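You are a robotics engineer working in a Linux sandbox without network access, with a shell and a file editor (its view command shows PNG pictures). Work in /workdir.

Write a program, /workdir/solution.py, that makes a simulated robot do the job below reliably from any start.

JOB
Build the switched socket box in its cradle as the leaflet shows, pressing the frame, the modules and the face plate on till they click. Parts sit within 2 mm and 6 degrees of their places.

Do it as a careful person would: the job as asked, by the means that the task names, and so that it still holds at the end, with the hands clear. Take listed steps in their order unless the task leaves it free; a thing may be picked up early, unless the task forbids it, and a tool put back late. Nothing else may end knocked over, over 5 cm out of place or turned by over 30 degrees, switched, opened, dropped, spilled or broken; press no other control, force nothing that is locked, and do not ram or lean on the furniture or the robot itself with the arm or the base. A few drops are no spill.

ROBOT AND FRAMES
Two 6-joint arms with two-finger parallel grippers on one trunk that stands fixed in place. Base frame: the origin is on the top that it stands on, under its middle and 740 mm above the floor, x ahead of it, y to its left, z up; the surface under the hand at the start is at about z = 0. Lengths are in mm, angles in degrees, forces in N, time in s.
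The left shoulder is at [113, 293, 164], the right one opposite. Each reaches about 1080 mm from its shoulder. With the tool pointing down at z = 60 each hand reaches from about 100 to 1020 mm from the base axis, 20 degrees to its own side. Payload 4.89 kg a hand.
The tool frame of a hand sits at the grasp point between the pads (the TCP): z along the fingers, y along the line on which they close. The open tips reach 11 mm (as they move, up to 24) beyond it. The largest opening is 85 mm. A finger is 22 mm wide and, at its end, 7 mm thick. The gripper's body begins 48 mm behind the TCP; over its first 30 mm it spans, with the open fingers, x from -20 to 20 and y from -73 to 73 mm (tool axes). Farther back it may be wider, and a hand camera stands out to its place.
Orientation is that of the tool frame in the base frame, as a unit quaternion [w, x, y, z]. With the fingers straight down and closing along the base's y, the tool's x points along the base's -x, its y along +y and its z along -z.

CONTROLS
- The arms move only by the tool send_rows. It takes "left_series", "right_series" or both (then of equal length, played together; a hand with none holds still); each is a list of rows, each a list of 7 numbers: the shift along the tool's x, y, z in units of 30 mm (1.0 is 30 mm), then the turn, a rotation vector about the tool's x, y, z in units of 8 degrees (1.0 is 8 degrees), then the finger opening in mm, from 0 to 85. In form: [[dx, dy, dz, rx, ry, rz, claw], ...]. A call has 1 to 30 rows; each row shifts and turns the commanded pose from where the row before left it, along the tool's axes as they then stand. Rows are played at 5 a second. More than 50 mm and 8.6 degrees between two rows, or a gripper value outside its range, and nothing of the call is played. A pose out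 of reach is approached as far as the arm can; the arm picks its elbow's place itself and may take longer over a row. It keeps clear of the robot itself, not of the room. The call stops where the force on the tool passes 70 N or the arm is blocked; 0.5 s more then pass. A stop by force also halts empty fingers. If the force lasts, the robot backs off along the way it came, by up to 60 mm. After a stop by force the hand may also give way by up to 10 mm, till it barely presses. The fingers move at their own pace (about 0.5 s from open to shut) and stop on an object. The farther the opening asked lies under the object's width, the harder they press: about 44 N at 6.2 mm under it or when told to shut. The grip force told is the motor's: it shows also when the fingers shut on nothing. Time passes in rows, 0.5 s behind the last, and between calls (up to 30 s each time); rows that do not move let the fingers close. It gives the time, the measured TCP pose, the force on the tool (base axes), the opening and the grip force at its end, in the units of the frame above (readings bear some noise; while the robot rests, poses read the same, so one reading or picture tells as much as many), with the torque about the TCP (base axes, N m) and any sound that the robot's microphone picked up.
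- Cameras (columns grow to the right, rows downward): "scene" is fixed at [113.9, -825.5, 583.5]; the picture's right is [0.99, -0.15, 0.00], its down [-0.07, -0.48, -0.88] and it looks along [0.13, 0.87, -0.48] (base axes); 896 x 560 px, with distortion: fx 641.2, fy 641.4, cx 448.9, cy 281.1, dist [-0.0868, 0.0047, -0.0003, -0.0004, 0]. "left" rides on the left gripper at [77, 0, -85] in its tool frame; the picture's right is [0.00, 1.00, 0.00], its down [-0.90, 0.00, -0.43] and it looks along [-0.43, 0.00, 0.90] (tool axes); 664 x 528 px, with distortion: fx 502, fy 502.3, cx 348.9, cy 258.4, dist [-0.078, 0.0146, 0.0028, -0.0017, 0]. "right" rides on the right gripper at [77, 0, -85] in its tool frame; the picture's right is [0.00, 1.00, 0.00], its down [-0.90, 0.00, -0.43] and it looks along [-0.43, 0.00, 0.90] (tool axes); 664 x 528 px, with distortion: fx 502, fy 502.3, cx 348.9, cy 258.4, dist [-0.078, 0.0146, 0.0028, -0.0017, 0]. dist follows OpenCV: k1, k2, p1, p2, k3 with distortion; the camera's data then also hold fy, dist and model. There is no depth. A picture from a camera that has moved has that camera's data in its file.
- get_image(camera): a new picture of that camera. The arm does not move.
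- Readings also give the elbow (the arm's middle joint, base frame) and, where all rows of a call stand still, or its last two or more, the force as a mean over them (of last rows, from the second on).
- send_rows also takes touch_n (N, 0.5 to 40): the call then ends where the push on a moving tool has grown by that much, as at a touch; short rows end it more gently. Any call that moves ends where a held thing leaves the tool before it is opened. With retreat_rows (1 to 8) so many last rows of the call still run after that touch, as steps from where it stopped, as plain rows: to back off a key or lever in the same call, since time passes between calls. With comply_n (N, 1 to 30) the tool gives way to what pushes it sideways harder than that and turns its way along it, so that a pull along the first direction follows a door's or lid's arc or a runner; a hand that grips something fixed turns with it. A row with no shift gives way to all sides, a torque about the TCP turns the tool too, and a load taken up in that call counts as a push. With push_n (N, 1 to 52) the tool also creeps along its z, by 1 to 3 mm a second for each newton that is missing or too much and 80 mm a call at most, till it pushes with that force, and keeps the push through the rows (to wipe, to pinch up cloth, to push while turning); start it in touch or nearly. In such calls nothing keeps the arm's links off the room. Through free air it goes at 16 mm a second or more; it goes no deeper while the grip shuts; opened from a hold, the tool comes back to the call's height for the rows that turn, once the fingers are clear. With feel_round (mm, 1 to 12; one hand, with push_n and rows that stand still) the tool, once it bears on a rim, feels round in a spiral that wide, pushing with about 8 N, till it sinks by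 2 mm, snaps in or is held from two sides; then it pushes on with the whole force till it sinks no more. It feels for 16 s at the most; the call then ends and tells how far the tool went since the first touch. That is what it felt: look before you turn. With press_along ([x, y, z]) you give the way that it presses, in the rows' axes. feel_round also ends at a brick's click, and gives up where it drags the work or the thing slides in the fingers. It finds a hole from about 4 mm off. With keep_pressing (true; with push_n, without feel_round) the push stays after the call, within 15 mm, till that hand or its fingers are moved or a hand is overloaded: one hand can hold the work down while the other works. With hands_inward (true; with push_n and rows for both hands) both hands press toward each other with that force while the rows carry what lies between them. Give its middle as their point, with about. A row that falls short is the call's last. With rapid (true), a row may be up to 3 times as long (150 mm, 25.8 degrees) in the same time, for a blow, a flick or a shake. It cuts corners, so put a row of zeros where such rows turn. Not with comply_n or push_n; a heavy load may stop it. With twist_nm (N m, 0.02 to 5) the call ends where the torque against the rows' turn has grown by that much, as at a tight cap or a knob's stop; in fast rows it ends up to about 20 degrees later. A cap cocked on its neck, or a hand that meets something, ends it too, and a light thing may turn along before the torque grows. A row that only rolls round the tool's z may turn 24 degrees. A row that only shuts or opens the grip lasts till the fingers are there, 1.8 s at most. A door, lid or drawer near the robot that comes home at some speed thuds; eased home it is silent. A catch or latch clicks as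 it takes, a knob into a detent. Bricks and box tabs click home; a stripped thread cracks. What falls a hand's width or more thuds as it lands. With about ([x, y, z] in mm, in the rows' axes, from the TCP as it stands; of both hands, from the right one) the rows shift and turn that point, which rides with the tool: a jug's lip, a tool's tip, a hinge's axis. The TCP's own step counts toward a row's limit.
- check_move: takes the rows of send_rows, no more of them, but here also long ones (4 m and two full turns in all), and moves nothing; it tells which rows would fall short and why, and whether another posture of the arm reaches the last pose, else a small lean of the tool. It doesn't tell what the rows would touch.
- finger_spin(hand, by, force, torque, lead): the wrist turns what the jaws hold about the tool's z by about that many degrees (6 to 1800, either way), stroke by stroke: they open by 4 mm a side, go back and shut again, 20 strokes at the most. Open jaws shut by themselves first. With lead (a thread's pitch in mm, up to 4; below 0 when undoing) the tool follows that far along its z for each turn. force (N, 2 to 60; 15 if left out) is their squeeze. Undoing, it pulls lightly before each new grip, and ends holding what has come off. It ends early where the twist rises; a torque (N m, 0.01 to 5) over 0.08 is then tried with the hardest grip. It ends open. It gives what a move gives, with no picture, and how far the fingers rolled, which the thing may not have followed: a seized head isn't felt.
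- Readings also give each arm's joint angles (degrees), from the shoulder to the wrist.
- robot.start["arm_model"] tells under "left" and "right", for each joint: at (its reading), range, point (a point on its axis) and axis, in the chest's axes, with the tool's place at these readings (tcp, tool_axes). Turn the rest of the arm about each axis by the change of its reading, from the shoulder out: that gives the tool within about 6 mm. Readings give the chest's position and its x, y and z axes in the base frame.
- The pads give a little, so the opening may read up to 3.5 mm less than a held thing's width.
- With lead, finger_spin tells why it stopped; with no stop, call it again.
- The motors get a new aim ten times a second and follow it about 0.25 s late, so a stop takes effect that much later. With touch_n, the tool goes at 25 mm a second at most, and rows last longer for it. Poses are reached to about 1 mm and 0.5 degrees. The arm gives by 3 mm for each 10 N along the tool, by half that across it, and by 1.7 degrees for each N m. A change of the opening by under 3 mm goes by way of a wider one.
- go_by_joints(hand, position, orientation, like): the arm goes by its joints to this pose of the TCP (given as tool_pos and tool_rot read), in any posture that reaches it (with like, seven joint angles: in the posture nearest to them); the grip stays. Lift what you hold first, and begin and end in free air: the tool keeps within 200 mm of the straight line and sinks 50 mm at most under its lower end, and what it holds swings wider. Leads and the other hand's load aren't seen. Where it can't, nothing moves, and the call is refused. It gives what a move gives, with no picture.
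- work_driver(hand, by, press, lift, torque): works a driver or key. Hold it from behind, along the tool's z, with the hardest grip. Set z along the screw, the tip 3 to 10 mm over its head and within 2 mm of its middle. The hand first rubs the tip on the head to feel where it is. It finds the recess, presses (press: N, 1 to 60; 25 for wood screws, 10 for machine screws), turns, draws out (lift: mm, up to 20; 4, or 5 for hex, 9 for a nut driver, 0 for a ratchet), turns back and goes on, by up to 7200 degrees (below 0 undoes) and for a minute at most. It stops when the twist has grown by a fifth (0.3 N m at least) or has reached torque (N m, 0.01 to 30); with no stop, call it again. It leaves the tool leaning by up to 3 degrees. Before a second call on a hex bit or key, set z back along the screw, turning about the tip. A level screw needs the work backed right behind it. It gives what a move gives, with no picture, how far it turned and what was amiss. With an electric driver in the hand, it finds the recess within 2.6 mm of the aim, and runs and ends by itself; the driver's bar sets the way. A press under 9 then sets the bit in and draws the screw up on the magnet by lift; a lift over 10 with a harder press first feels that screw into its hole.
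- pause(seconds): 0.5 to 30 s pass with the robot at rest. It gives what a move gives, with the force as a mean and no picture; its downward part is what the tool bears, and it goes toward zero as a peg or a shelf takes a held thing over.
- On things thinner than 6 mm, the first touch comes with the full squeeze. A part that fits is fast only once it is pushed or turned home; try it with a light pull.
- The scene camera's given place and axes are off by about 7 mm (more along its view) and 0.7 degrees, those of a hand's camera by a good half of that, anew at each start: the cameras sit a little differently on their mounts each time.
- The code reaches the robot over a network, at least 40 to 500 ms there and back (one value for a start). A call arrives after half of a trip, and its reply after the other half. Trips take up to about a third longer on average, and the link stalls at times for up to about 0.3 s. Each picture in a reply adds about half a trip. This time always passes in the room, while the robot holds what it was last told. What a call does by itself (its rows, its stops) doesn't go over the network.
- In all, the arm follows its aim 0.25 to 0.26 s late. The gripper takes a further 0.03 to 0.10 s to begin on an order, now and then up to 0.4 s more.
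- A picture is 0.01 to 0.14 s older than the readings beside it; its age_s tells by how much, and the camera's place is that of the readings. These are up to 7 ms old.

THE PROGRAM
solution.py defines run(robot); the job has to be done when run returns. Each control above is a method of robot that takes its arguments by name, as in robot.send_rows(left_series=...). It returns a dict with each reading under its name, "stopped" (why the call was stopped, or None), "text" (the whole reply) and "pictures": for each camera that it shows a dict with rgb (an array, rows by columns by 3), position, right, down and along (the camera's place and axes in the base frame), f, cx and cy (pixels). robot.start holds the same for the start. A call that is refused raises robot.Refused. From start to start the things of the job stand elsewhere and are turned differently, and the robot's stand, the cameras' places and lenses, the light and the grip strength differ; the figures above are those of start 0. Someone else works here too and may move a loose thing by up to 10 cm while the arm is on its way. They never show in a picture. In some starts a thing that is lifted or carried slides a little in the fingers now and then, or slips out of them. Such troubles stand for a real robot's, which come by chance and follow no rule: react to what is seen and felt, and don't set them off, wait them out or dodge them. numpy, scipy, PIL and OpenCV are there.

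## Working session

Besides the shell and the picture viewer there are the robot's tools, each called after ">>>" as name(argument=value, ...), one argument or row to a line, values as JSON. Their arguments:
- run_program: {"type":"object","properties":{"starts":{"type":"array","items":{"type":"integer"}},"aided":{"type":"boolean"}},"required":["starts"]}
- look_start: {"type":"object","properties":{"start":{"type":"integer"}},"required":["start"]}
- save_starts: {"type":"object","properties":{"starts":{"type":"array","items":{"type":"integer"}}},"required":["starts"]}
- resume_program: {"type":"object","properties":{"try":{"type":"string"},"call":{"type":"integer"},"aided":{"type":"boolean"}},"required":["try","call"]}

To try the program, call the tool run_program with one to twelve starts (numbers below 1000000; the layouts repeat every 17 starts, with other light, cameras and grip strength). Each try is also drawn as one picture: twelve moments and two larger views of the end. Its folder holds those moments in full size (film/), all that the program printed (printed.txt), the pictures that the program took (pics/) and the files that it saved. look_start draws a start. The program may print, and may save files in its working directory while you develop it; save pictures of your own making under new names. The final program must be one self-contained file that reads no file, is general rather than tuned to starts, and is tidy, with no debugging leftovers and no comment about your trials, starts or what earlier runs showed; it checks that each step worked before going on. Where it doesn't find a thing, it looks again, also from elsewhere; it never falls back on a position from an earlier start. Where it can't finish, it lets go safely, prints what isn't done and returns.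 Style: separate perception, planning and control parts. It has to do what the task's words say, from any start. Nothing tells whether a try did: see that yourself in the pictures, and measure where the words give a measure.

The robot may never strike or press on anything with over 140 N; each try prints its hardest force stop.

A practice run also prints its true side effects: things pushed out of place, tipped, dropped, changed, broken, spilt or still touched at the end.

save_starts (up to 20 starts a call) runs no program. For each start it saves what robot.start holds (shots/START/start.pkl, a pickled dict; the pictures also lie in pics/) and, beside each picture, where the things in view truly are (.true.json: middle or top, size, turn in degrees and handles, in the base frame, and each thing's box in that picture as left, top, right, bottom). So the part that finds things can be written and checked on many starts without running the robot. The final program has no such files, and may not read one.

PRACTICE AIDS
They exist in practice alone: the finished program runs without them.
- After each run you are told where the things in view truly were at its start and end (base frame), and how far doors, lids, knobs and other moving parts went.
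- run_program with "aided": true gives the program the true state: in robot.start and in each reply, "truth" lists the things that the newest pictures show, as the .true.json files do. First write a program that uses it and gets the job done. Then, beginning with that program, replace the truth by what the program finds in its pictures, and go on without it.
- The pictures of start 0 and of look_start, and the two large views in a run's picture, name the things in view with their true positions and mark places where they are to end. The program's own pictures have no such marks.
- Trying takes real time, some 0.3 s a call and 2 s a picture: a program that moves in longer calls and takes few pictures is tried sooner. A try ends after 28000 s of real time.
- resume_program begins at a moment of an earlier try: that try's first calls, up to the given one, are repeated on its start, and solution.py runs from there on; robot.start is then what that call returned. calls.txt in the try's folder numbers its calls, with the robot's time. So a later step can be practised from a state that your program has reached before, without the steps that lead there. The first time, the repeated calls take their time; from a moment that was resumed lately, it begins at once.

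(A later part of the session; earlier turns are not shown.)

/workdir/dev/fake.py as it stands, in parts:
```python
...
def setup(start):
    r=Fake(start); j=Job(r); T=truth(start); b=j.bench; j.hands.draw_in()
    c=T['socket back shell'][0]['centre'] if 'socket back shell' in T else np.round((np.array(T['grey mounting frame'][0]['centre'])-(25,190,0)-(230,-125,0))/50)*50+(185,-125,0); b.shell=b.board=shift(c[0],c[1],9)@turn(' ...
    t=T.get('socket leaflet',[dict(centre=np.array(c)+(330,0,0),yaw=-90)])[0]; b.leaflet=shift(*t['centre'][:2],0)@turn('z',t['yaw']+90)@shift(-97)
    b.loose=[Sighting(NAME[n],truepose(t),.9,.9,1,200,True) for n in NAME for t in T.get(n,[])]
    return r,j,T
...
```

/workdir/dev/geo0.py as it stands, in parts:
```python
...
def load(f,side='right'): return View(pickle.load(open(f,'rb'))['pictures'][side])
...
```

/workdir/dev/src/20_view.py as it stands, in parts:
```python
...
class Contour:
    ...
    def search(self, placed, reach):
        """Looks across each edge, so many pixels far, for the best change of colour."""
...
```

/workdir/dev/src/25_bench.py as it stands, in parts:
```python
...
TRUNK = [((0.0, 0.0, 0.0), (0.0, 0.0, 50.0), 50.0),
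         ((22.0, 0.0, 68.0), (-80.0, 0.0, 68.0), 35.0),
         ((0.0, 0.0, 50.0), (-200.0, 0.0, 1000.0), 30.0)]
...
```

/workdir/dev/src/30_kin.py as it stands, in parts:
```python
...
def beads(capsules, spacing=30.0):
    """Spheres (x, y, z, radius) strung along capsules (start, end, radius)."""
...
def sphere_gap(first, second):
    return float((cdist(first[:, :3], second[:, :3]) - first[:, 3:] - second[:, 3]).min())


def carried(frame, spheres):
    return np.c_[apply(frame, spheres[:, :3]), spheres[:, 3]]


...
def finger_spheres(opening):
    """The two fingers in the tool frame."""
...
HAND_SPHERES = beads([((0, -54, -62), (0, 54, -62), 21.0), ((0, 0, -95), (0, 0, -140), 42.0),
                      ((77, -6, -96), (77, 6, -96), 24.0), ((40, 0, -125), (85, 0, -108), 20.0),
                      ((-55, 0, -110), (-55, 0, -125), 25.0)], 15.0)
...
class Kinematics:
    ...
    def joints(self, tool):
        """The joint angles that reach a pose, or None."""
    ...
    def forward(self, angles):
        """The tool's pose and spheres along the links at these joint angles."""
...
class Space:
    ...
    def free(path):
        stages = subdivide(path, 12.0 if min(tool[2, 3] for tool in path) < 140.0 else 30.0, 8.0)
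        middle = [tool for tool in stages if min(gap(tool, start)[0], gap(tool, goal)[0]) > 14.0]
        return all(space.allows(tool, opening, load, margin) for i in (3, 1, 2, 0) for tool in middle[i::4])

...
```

```bash
cd /workdir/dev; cat > pr1.py <<'EOF'
from fake import *
import re
r,j,T=setup(6); h=j.hands; k=h.arm.kinematics; print(h.arm.side)
D=[]
for f in glob.glob('/workdir/runs/016*/probe.pkl'):
    out,oj=pickle.load(open(f,'rb'))
    for near,path,text in out:
        m=re.search(r'short: row (\d+).*?\(row \d+: (.*?); short by ([\d.]+)',text)
        first=int(m.group(1))-1 if m else None
        D.append((near,path,first,m and m.group(2),m and float(m.group(3))))
from collections import Counter
print(Counter((d[0],d[3]) for d in D)); print(Counter(d[2] for d in D))
tool,ol=h.other.kinematics.forward(oj)
trunk=beads(TRUNK)
def gaps(t):
    L=k.forward(k.joints(t))[1]; I=k.link_index; H=carried(t,HAND_SPHERES); F=carried(t,finger_spheres(85.0))
    g={}
    for n,s in (('F',F),('H',H),('w',L[I>=5]),('fore',L[I==4]),('up',L[(I==2)|(I==3)])):
        if n in 'FHw':
            for i in range(3): g[n+str(i)]=sphere_gap(s,L[I==i])
        g[n+'T']=sphere_gap(s,trunk); g[n+'O']=sphere_gap(s,ol)
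    return g
if __name__=='__main__':
  from collections import defaultdict
  blocked=defaultdict(list); free=defaultdict(list)
  for near,path,first,why,short in D:
    if first is not None and k.joints(path[first]) is not None:
        g=gaps(path[first]); n=min(g,key=g.get); blocked[n,why[-10:]].append(round(g[n]+short))
    last=len(path)-1 if first is None else first-1
    if last>=8:
        g=gaps(path[last]); n=min(g,key=g.get); free[n].append(round(g[n]))
  for n,v in sorted(blocked.items()): print('B',n,len(v),np.percentile(v,[0,10,50,90,100]))
  for n,v in sorted(free.items()): print('F',n,len(v),np.percentile(v,[0,10,50,90,100]))
EOF
python3 pr1.py
```

```text
right
Counter({(False, None): 181, (True, None): 142, (True, "the arm would meet the robot's body"): 117, (False, "the arm would meet the robot's body"): 54, (False, 'the arm would meet the other arm'): 25, (True, 'joint 6 at its end (1 is at the shoulder)'): 1})
Counter({None: 323, 20: 52, 19: 45, 18: 36, 17: 26, 16: 11, 15: 7, 14: 6, 12: 5, 11: 4, 13: 4, 8: 1})Traceback (most recent call last):
  File "/workdir/dev/pr1.py", line 31, in <module>
    g=gaps(path[last]); n=min(g,key=g.get); free[n].append(round(g[n]))
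  File "/workdir/dev/pr1.py", line 16, in gaps
    L=k.forward(k.joints(t))[1]; I=k.link_index; H=carried(t,HAND_SPHERES); F=carried(t,finger_spheres(85.0))
      ~~~~~~~~~^^^^^^^^^^^^^
  File "/workdir/dev/src/30_kin.py", line 118, in forward
    pan, lift, elbow, wrist, tilt, roll = angles
    ^^^^^^^^^^^^^^^^^^^^^^^^^^^^^^^^^^^
TypeError: cannot unpack non-iterable NoneType object
```

```bash
cd /workdir/dev; sed -i 's/    if last>=8:/    if last>=8 and k.joints(path[last]) is not None:/' pr1.py; python3 pr1.py
```

```text
right
Counter({(False, None): 181, (True, None): 142, (True, "the arm would meet the robot's body"): 117, (False, "the arm would meet the robot's body"): 54, (False, 'the arm would meet the other arm'): 25, (True, 'joint 6 at its end (1 is at the shoulder)'): 1})
Counter({None: 323, 20: 52, 19: 45, 18: 36, 17: 26, 16: 11, 15: 7, 14: 6, 12: 5, 11: 4, 13: 4, 8: 1})
B ('F0', "bot's body") 5 [11.  15.8 26.  27.  27. ]
B ('F1', "bot's body") 74 [ 1.   6.  19.  24.7 29. ]
B ('FO', ' other arm') 16 [ 7.   8.5 12.5 23.  29. ]
B ('FO', "bot's body") 3 [ 7.   9.4 19.  21.4 22. ]
B ('FT', "bot's body") 24 [-19.  -14.1  -3.5   2.4   5. ]
B ('H1', "bot's body") 34 [-1.   5.   9.  13.7 23. ]
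B ('HO', ' other arm') 8 [-11.   -1.2   7.5  15.6  17. ]
B ('HO', "bot's body") 2 [5.  5.4 7.  8.6 9. ]
B ('HT', "bot's body") 12 [-12.   -9.8  -4.5   0.9   6. ]
B ('upT', "bot's body") 2 [-9.  -7.6 -2.   3.6  5. ]
B ('wO', ' other arm') 1 [2. 2. 2. 2. 2.]
B ('wT', "bot's body") 15 [-11.  -10.   -5.   -1.4   3. ]
F F0 27 [ -6.    2.6  28.  180.8 197. ]
F F1 125 [ -1.    8.4  20.   29.  146. ]
F FO 37 [-2.   0.6 10.  23.4 85. ]
F FT 60 [-23.  -11.1   1.5  22.  124. ]
F H0 2 [19.  21.3 30.5 39.7 42. ]
F H1 76 [-6.   7.5 17.  32.5 74. ]
F HO 49 [-14.  -5.  17.  34.  95.]
F HT 40 [-24.  -11.1   0.   40.7 131. ]
F upT 13 [-24.   -7.   17.   73.6 169. ]
F w2 5 [ 53.   58.2  82.  134.6 145. ]
F wO 8 [ 3.   7.9 26.5 34.4 40. ]
F wT 76 [-14.  -11.5   6.5  32.5  88. ]
```

```bash
cd /workdir/dev; W=170 ./L 013_start102 79 95; cut -c5-110 /tmp/false0.txt | awk '{$1="";print}' | head -40; python3 rv.py 013_start102 82 85
```

```text
 79 110 shell V79 q0.77 P[285.3 75.1 9.2] h-90.2
 79 110 state 0 [V76 V79] SEATED <term [288. 75. 20.] t1 c0.41 e0.70 s1.0> <term [288. 75. 20.] t1 c0.41 e0.70 s1.0> [ 0.1 -0. 0.5 -0.1 0.8 -0.4]
 79 110 fetch 1
 79 110 inspect <entry [264. 126. 20.] t0 c0.49 e0.40 s0.9>
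 85 117 examined [V82 V85]
 85 117 inspect <entry [322. 173. 18.] t0 c0.75 e0.92 s1.0>
 91 131 examined [V88 V91] <entry [322. 173. 18.] t0 c0.72 e0.82 s1.0 I>h50.9 T[-0.4 -0.2 -0.1] yaw-129 tilt0
 91 131 pick <entry [322. 173. 18.] t0 c0.72 e0.82 s1.0 I> G(w9 g23 [-0. 0. 33.])
 94 144 part V94 True <entry [322. 173. 18.] t0 c0.76 e0.88 s1.0> h51.0 T[-0.1 -0. -0.2] yaw-129 tilt0
 [325, 328] [ 529. -375. 13.] None outlet t6 c0.57 e0.27
 [331, 334] [ 521. -456. 14.] None outlet t0 c0.44 e0.23
 [1069, 1072] [ 469. -513. 10.] None None
 [1097, 1100] [ 270. -577. 13.] None None
 [136, 139] [253. 76. 20.] None None
 [400, 403] [61. 18. 10.] None None
 [412, 415] [ 13. -125. 10.] None None
 [437, 444] [ 261. -543. 15.] None face plate t65 c0.67 e0.16
 [537, 540] [87. 53. 15.] None outlet t180 c-0.33 e0.05
 [544, 547] [-78. 111. 10.] None None
 [566, 569] [ 58. -25. 15.] None None
 [663, 666] [ 88. -51. 15.] None None
 [669, 672] [ 48. 188. 10.] None None
 [828, 831] [132. 281. 15.] None None
 [899, 902] [105. 311. 19.] None None
 [208, 219] [229. 504. 9.] None None
 [226, 230] [ 44. -30. 9.] None None
 [233, 256] [114. 231. 11.] None None
 [271, 274] [64. 27. 4.] None None
 [277, 280] [ 42. -126. 9.] None None
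 [316, 319] [ 265. -120. 26.] None None
 [80, 83] [263. -27. 20.] None cord entry t90 c0.33 e0.10
 [110, 113] [266. 24. 26.] None cord entry t0 c0.21 e0.17
 [116, 119] [304. 24. 26.] None cord entry t90 c0.15 e0.18
 [84, 87] [261. -80. 20.] None cord entry t180 c0.24 e0.17
 [90, 93] [303. -93. 20.] None frame t0 c0.24 e0.17
 [96, 99] [ 263. -178. 23.] None frame t4 c0.22 e0.19
 [339, 342] [264. 541. 19.] None None
 [99, 102] [306. 29. 20.] None cord entry t90 c-0.23 e0.15
 [378, 381] [223. -45. 22.] None outlet t180 c0.12 e0.26
 [439, 442] [173. 92. 23.] None None
 [500, 503] [ 488. -430. 10.] None outlet t10 c0.47 e0.21
 [506, 509] [ 469. -512. 10.] None outlet t12 c0.43 e0.29
 [512, 515] [ 535. -585. 13.] None face plate t90 c0.68 e0.08
 [524, 527] [224. -37. 59.] None outlet t83 c0.09 e0.26
 [82, 85] [264. 126. 20.] None cord entry t86 c0.41 e0.49
```

View /tmp/a.png

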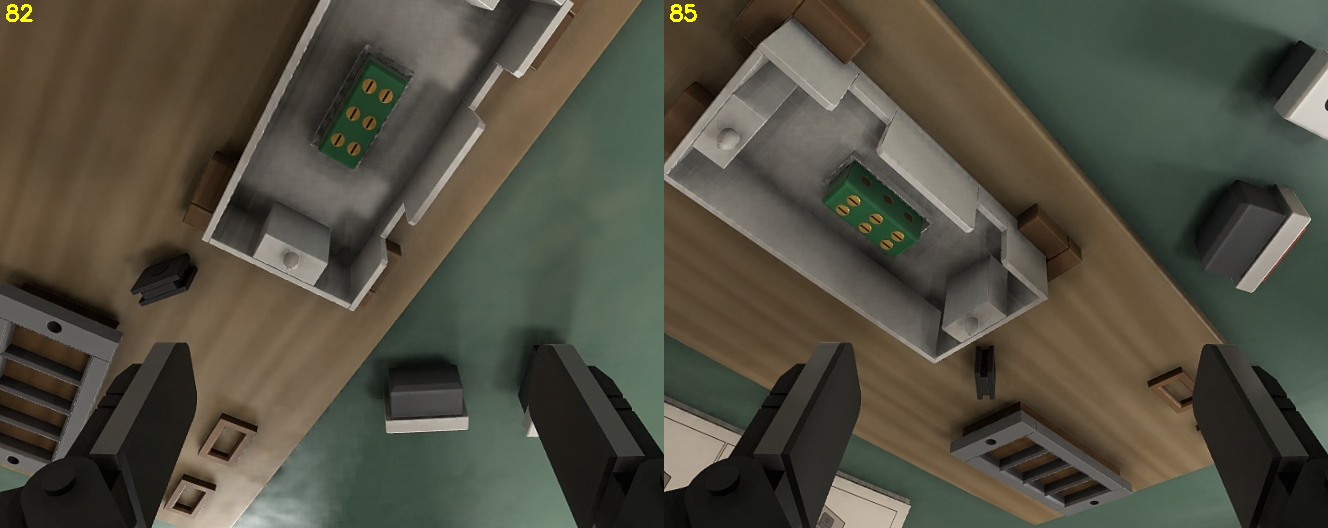

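```bash
cd /workdir/dev; wc -l src/*.py; cat src/00_head.py src/10_shapes.py src/15_parts.py
```

```text
   101 src/00_head.py
   121 src/10_shapes.py
   131 src/15_parts.py
   182 src/20_view.py
   354 src/22_colour.py
   161 src/25_bench.py
   276 src/30_kin.py
   143 src/35_grasp.py
    77 src/40_control.py
   218 src/45_hands.py
   178 src/50_job.py
  1942 total
"""Builds the switched socket box in its cradle, step by step as the leaflet shows.

Parts of the program: frames and shapes, perception, planning, control, the job.
Lengths are in mm and angles in degrees; a pose is a 4 x 4 matrix in the robot's base frame.
"""
import itertools
from dataclasses import dataclass, replace
from functools import cached_property, lru_cache

import cv2
import numpy as np
from scipy.spatial import ConvexHull
from scipy.spatial.distance import cdist
from scipy.spatial.transform import Rotation

# ======================================================================================
# Frames
# ======================================================================================

UP = np.array([0.0, 0.0, 1.0])


def pose(rotation=None, position=(0.0, 0.0, 0.0)):
    matrix = np.eye(4)
    if rotation is not None:
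        matrix[:3, :3] = rotation
    matrix[:3, 3] = position
    return matrix


def shift(x=0.0, y=0.0, z=0.0):
    return pose(None, (x, y, z))


def turn(axis, degrees):
    """A turn about "x", "y" or "z"."""
    cos, sin = np.cos(np.radians(degrees)), np.sin(np.radians(degrees))
    i, j = {"x": (1, 2), "y": (2, 0), "z": (0, 1)}[axis]
    matrix = np.eye(4)
    matrix[i, i], matrix[i, j], matrix[j, i], matrix[j, j] = cos, -sin, sin, cos
    return matrix


def twist(vector):
    """The pose of a shift (first three numbers) and a rotation vector in degrees (last three)."""
    return pose(cv2.Rodrigues(np.radians(np.asarray(vector[3:6], float)))[0], vector[:3])


def untwist(matrix):
    spin = (matrix[(2, 0, 1), (1, 2, 0)] - matrix[(1, 2, 0), (2, 0, 1)]) / 2
    sine, cosine = np.linalg.norm(spin), (np.trace(matrix[:3, :3]) - 1.0) / 2
    if cosine < -0.9:
        return np.concatenate([matrix[:3, 3], Rotation.from_matrix(matrix[:3, :3]).as_rotvec(degrees=True)])
    return np.concatenate([matrix[:3, 3], spin * np.degrees(np.arctan2(sine, cosine)) / max(sine, 1e-12)])


def inverse(matrix):
    return pose(matrix[:3, :3].T, -matrix[:3, :3].T @ matrix[:3, 3])


def apply(matrix, points):
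    return np.asarray(points, float) @ matrix[:3, :3].T + matrix[:3, 3]


def unit(vectors):
    return vectors / np.maximum(np.linalg.norm(vectors, axis=-1, keepdims=True), 1e-9)


def gap(first, second):
    """Distance and angle between two poses."""
    vector = untwist(inverse(first) @ second)
    return np.linalg.norm(vector[:3]), np.linalg.norm(vector[3:])


def blend(first, second, share):
    return first @ twist(untwist(inverse(first) @ second) * share)


def wrap(degrees):
    return (degrees + 180.0) % 360.0 - 180.0


def heading(vector):
    return np.degrees(np.arctan2(vector[1], vector[0]))


def angle_between(first, second):
    return np.degrees(np.arccos(np.clip(unit(first) @ unit(second), -1.0, 1.0)))


def swing(start, end):
    """The smallest rotation that takes one direction to another."""
    axis = unit(np.cross(start, end))
    return twist(np.r_[0.0, 0.0, 0.0, axis * angle_between(start, end)])


def turned_in_place(matrix, rotation):
    return pose(rotation[:3, :3] @ matrix[:3, :3], matrix[:3, 3])


TOOL_DOWN = turn("y", 180.0)


# ======================================================================================
# Shapes
# ======================================================================================

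MAT, WOOD, BROWN, WHITE, GREY, DARK, RED, GREEN, BRASS, UNKNOWN = range(10)


def box(xs, ys, zs):
    """The corners of a box; a single number stands for minus to plus that number."""
    return np.array(list(itertools.product(*[(-span, span) if np.isscalar(span) else span for span in (xs, ys, zs)])), float)


def bevelled(x, y, zs, bevel):
    """The corners of a box whose top edges are cut off."""
    return np.vstack([box(x, y, (zs[0], zs[1] - bevel)), box(x - bevel, y - bevel, (zs[1] - bevel, zs[1]))])


def slab(outline, ys):
    """An outline in x and z, drawn out along y."""
    return np.array([(x, y, z) for x, z in outline for y in ys], float)


def circle(x, y, radius):
    angles = np.radians(np.arange(22.5, 360.0, 45.0))
    return np.c_[x + 1.05 * radius * np.cos(angles), y + 1.05 * radius * np.sin(angles)]


def disc(x, y, radius, zs):
    return np.array([(*point, z) for point in circle(x, y, radius) for z in zs])


def mirrored(solids, axis):
    """The solids together with their mirror images across x = 0 (axis 0) or y = 0 (axis 1)."""
    return solids + [(points * np.where(np.arange(3) == axis, -1.0, 1.0), material) for points, material in solids]


class Shape:
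    """A rigid thing made of convex solids, each given by its corners and its material."""

    def __init__(self, solids, spacing=2.0):
        self.solids, self.spacing = solids, spacing
        self.corners = np.vstack([points for points, _ in solids])
        self.low, self.high = self.corners.min(axis=0), self.corners.max(axis=0)
        self.middle, self.half = (self.low + self.high) / 2, (self.high - self.low) / 2
        self.hulls = [ConvexHull(points) for points, _ in solids]
        planes = [hull.equations[np.unique(hull.equations.round(4) + 0.0, axis=0, return_index=True)[1]] for hull in self.hulls]
        self.planes = np.vstack(planes)
        self.plane_solid = np.repeat(np.arange(len(solids)), [len(faces) for faces in planes])
        self.first_plane = np.searchsorted(self.plane_solid, np.arange(len(solids)))
        self.materials = np.array([material for _, material in solids])

    def cast(self, origins, rays):
        """Where rays first meet the shape: distance (infinite for a miss), material and face normal."""
        slopes = rays @ self.planes[:, :3].T + 1e-9
        distances = -(origins @ self.planes[:, :3].T + self.planes[:, 3]) / slopes
        entries = np.where(slopes < 0.0, distances, -np.inf)
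        enter = np.maximum.reduceat(entries, self.first_plane, axis=1)
        leave = np.minimum.reduceat(np.where(slopes > 0.0, distances, np.inf), self.first_plane, axis=1)
        enter[(enter > leave) | (enter < 0.0)] = np.inf
        solid = enter.argmin(axis=1)
        face = np.where(self.plane_solid == solid[:, None], entries, -np.inf).argmax(axis=1)
        return enter.min(axis=1), self.materials[solid], self.planes[face, :3]

    @cached_property
    def edges(self):
        """Points along the solids' edges, with the direction of each."""
        points, directions = [], []
        for hull in self.hulls:
            for face, corner in itertools.product(range(len(hull.simplices)), range(3)):
                other = hull.neighbors[face, corner]
                start, end = hull.points[np.delete(hull.simplices[face], corner)]
                length = np.linalg.norm(end - start)
                if other > face and length > 1.2 and hull.equations[face, :3] @ hull.equations[other, :3] < 0.99:
                    count = max(int(length / self.spacing), 1)
                    points.append(start + (np.arange(count)[:, None] + 0.5) / count * (end - start))
                    directions.append(np.tile((end - start) / length, (count, 1)))
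        return np.vstack(points), np.vstack(directions)

    @cached_property
    def skin(self):
        """Points spread over the outside, with the area that each stands for as a vector along its normal, and materials."""
        counts = np.ceil(2 * self.half / self.spacing).astype(int)
        steps = 2 * self.half / counts
        points, areas, materials = [], [], []
        for axis, sign in itertools.product(range(3), (-1.0, 1.0)):
            outward = sign * np.eye(3)[axis]
            spans = [[self.middle[i] + sign * (self.half[i] + 1.0)] if i == axis else
                     self.low[i] + (np.arange(counts[i]) + 0.5) * steps[i] for i in range(3)]
            origins = np.array(list(itertools.product(*spans)))
            distances, found, _ = self.cast(origins, np.tile(-outward, (len(origins), 1)))
            hit = np.isfinite(distances)
            points.append(origins[hit] - distances[hit, None] * outward)
            areas.append(np.tile(outward * steps.prod() / steps[axis], (hit.sum(), 1)))
            materials.append(found[hit])
        order = np.random.default_rng(0).permutation(sum(map(len, points)))
        return np.vstack(points)[order], np.vstack(areas)[order], np.concatenate(materials)[order]

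    def sample(self, count):
        """At most so many points of the skin, which together stand for all of it."""
        points, areas, materials = self.skin
        return points[:count], areas[:count] * max(len(points) / count, 1.0), materials[:count]


def cast(scene, origin, rays):
    """Where rays first meet a scene, a list of (shape, pose): distance, material, normal and place in the list."""
    distances, materials = np.full(len(rays), np.inf), np.full(len(rays), MAT)
    normals, owners = np.tile(UP, (len(rays), 1)), np.full(len(rays), -1)
    for owner, (shape, placed) in enumerate(scene):
        start, local = apply(inverse(placed), origin), rays @ placed[:3, :3] + 1e-9
        lows, highs = (shape.low - start) / local, (shape.high - start) / local
        enter, leave = np.minimum(lows, highs).max(axis=1), np.maximum(lows, highs).min(axis=1)
        near = np.flatnonzero((enter <= leave) & (leave > 0.0) & (enter < distances))
        if len(near):
            distance, material, normal = shape.cast(start, local[near])
            first = distance < distances[near]
            hit = near[first]
            distances[hit], materials[hit], owners[hit] = distance[first], material[first], owner
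            normals[hit] = normal[first] @ placed[:3, :3].T
    return distances, materials, normals, owners


# ======================================================================================
# The kit. Each thing's frame lies in the middle of its underside, with z up.
# ======================================================================================

def shell_shape():
    """The back shell; its notched wall is at -y."""
    front = (-30.0, -27.6)
    half = [box((57.6, 60.0), 30.0, (0.0, 30.0)),
            slab([(36.0, 0.0), (60.0, 0.0), (60.0, 30.0), (37.5, 30.0), (36.0, 28.5)], front),
            box((20.0, 36.0), front, (0.0, 12.0)),
            box((46.6, 57.6), 12.0, (0.0, 30.0)),
            np.vstack([disc(51.0, 0.0, 2.7, (30.0, 33.0)), disc(51.0, 0.0, 1.0, (36.5,))]),
            box((18.2, 18.9), (-7.0, 11.0), (0.0, 5.3))]
    whole = [box(60.0, 30.0, (0.0, 2.5)), box(60.0, (27.6, 30.0), (0.0, 30.0)),
             slab([(-20.0, 0.0), (20.0, 0.0), (20.0, 28.5), (18.5, 30.0), (-18.5, 30.0), (-20.0, 28.5)], front),
             box(18.9, (-7.0, -6.3), (0.0, 5.3)), box(18.9, (10.3, 11.0), (0.0, 5.3))]
    return Shape(mirrored([(points, WHITE) for points in half], 0) + [(points, WHITE) for points in whole], 2.5)


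def board_shape():
    """The work board with the cradle, the empty nests and the frame's stand, in the shell's frame."""
    cradle = [(box((40.0, 70.5), (30.8, 40.5), (0.0, 8.5)), BROWN), (box((60.8, 70.5), (15.0, 40.5), (0.0, 8.5)), BROWN)]
    nests = [box((x - 14.5, x + 14.5), (-40.0, 6.0), (0.0, 5.0)) for x in (111.0, 158.0, 205.0, 252.0)]
    nests += [box((x - 16.5, x + 16.5), (-33.5, -14.5), (0.0, 5.0)) for x in (-186.0, -243.0)]
    stand = box((-241.0, -139.0), (49.0, 91.0), (0.0, 10.0))
    return Shape([(box(280.0, (-60.0, 150.0), (-BOARD_THICKNESS, 0.0)), WOOD)] + mirrored(mirrored(cradle, 0), 1)
                 + [(points, BROWN) for points in nests + [stand]], 8.0)


def terminal_shape():
    screws = [(disc(x, y, 2.15, (13.0, 15.05)), BRASS) for x in (-3.05, 3.05) for y in (-10.0, 0.0, 10.0)]
    holes = [(slab(circle(y, 6.5, 2.0), (-6.95, 6.95))[:, (1, 0, 2)], BRASS) for y in (-10.0, 0.0, 10.0)]
    return Shape([(bevelled(6.85, 16.85, (0.2, 15.0), 1.2), GREEN)] + screws + holes, 1.5)


def entry_shape():
    flange = slab([(-8.8, 0.0), (8.8, 0.0), (10.95, 2.1), (10.95, 17.8), (-10.95, 17.8), (-10.95, 2.1)], (1.85, 4.2))
    return Shape(mirrored([(flange, DARK)], 1) + [(box(7.6, 1.85, (0.0, 17.8)), DARK)], 1.2)


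def frame_shape():
    def rail(inner, outer, length):
        return np.vstack([box((inner, outer), length, (0.0, 5.6)), box((inner + 1.2, outer), length, (5.6, 6.8))])

    ends = mirrored([(rail(42.5, 56.55, 26.5), GREY)], 0)
    sides = mirrored([(rail(17.4, 26.5, 56.55)[:, (1, 0, 2)], GREY)], 1)
    bars = [(np.vstack([box((x - 1.5, x + 1.5), 20.0, (0.0, 5.6)), box((x - 0.4, x + 0.4), 20.0, (6.7, 6.8))]), GREY)
            for x in (-22.0, 0.0, 22.0)]
    return Shape(ends + sides + bars, 2.5)


def module_shape(face):
    return Shape([(bevelled(10.6, 19.95, (17.9, 27.1), 1.2), WHITE), (box(8.5, 17.2, (0.2, 17.9)), DARK)] + face, 1.5)


def plate_shape():
    def rim(inner, outer, length):
        return [np.vstack([box((inner, outer), length, (13.0, 14.1)), box((inner, outer - 0.9), length - 0.9, (14.1, 15.0))]),
                box((outer - 2.55, outer), length, (0.0, 14.1))]

    ends = [(points, WHITE) for points in rim(44.5, 59.95, 30.0)]
    sides = [(points[:, (1, 0, 2)], WHITE) for points in rim(20.65, 30.0, 59.95)]
    return Shape(mirrored(ends, 0) + mirrored(sides, 1), 2.5)


@dataclass(eq=False)
class Kind:
    """A kind of part. It looks the same after a half turn about z and is fitted with the fingers closing along its y."""
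    name: str
    shape: Shape
    grip_zone: np.ndarray = None    # the box on whose sides the pads bear
    grip_depth: float = 0.0         # how far the finger tips go below the top of that box
    lead_in: float = 0.0            # the height over its seat at which the part meets the box
    entered: float = 0.0            # below this height over its seat it has found its way in
    press_opening: float = 0.0      # the opening at which the finger tips can press on it
    snaps: bool = False
    upright_bonus: float = 0.03

    @cached_property
    def rests(self):
        """The poses in which the part lies still on a level surface, with its middle over the origin."""
        hull, poses = ConvexHull(self.shape.corners), []
        for plane in hull.equations:
            corners = self.shape.corners[np.abs(self.shape.corners @ plane[:3] + plane[3]) < 0.2]
            lying = swing(plane[:3], -UP) if plane[2] < 0.999 else turn("x", 180.0)
            lying = shift(*-apply(lying, self.shape.middle)[:2], -plane[3]) @ lying
            steady = ConvexHull(apply(lying, corners)[:, :2]).equations[:, 2].max() < -2.5
            if steady and not any(np.allclose(np.abs(other[2, :3]), np.abs(lying[2, :3]), atol=0.2)
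                                  and abs(other[2, 2] - lying[2, 2]) < 0.5 for other in poses):
                poses.append(lying)
        return sorted(poses, key=lambda lying: -lying[2, 2])


BOARD_THICKNESS = 9.0
BOARD = board_shape()
LEAFLET = Shape([(slab([(-2.0, 0.0), (193.0, 0.0), (186.0, 268.0), (-2.0, 3.0)], (-213.0, 213.0)), UNKNOWN)])
ROCKER = [(bevelled(7.9, 15.5, (26.0, 29.9), 1.2), RED)]
SLOTS = mirrored([(box(4.0, (5.3, 7.6), (26.0, 27.15)), DARK), (disc(0.0, 9.35, 2.8, (26.0, 27.15)), DARK)], 1)
MODULE_CAP = box(10.6, 20.0, (18.0, 27.0))

SHELL = Kind("back shell", shell_shape())
TERMINAL = Kind("terminal block", terminal_shape(), box(7.0, 17.0, (0.0, 15.0)), 8.5, 3.0, 1.9, upright_bonus=0.1)
ENTRY = Kind("cord entry", entry_shape(), box(11.0, 4.4, (0.0, 18.0)), 9.0, 18.0, 4.0, upright_bonus=0.05)
FRAME = Kind("frame", frame_shape(), box(56.5, 26.5, (0.0, 7.0)), 5.0, 6.5, 2.2, 39.0, True, upright_bonus=0.1)
SWITCH = Kind("switch", module_shape(ROCKER), MODULE_CAP, 6.8, 18.0, 13.5, 34.0, True)
OUTLET = Kind("outlet", module_shape(SLOTS), MODULE_CAP, 6.8, 18.0, 13.5, 28.0, True)
PLATE = Kind("face plate", plate_shape(), box(60.0, 30.0, (0.0, 15.0)), 10.0, 8.0, 2.2, 44.0, True)
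MODULES = (SWITCH, OUTLET)

# The leaflet's steps in their order: each part with its seat in the shell's frame.
LEAFLET_STEPS = [(TERMINAL, shift(0.0, 2.0, 2.5) @ turn("z", 90.0)),
                 (ENTRY, shift(-28.0, -28.8, 12.0)), (ENTRY, shift(28.0, -28.8, 12.0)),
                 (FRAME, shift(0.0, 0.0, 30.0)),
                 (SWITCH, shift(-11.0, 0.0, 19.0)), (SWITCH, shift(11.0, 0.0, 19.0)),
                 (OUTLET, shift(-33.0, 0.0, 19.0)), (OUTLET, shift(33.0, 0.0, 19.0)),
                 (PLATE, shift(0.0, 0.0, 30.0))]


def on_board(placed):
    """The pose made level and set on the board's top."""
    return shift(*placed[:2, 3], BOARD_THICKNESS) @ turn("z", heading(placed[:3, 0]))


@lru_cache(maxsize=None)
def box_shape(steps):
    """The shell with the parts of these steps in it."""
    parts = [(apply(seat, points), material) for kind, seat in (LEAFLET_STEPS[step] for step in steps)
             for points, material in kind.shape.solids]
    return Shape(SHELL.shape.solids + parts, 3.0)
```

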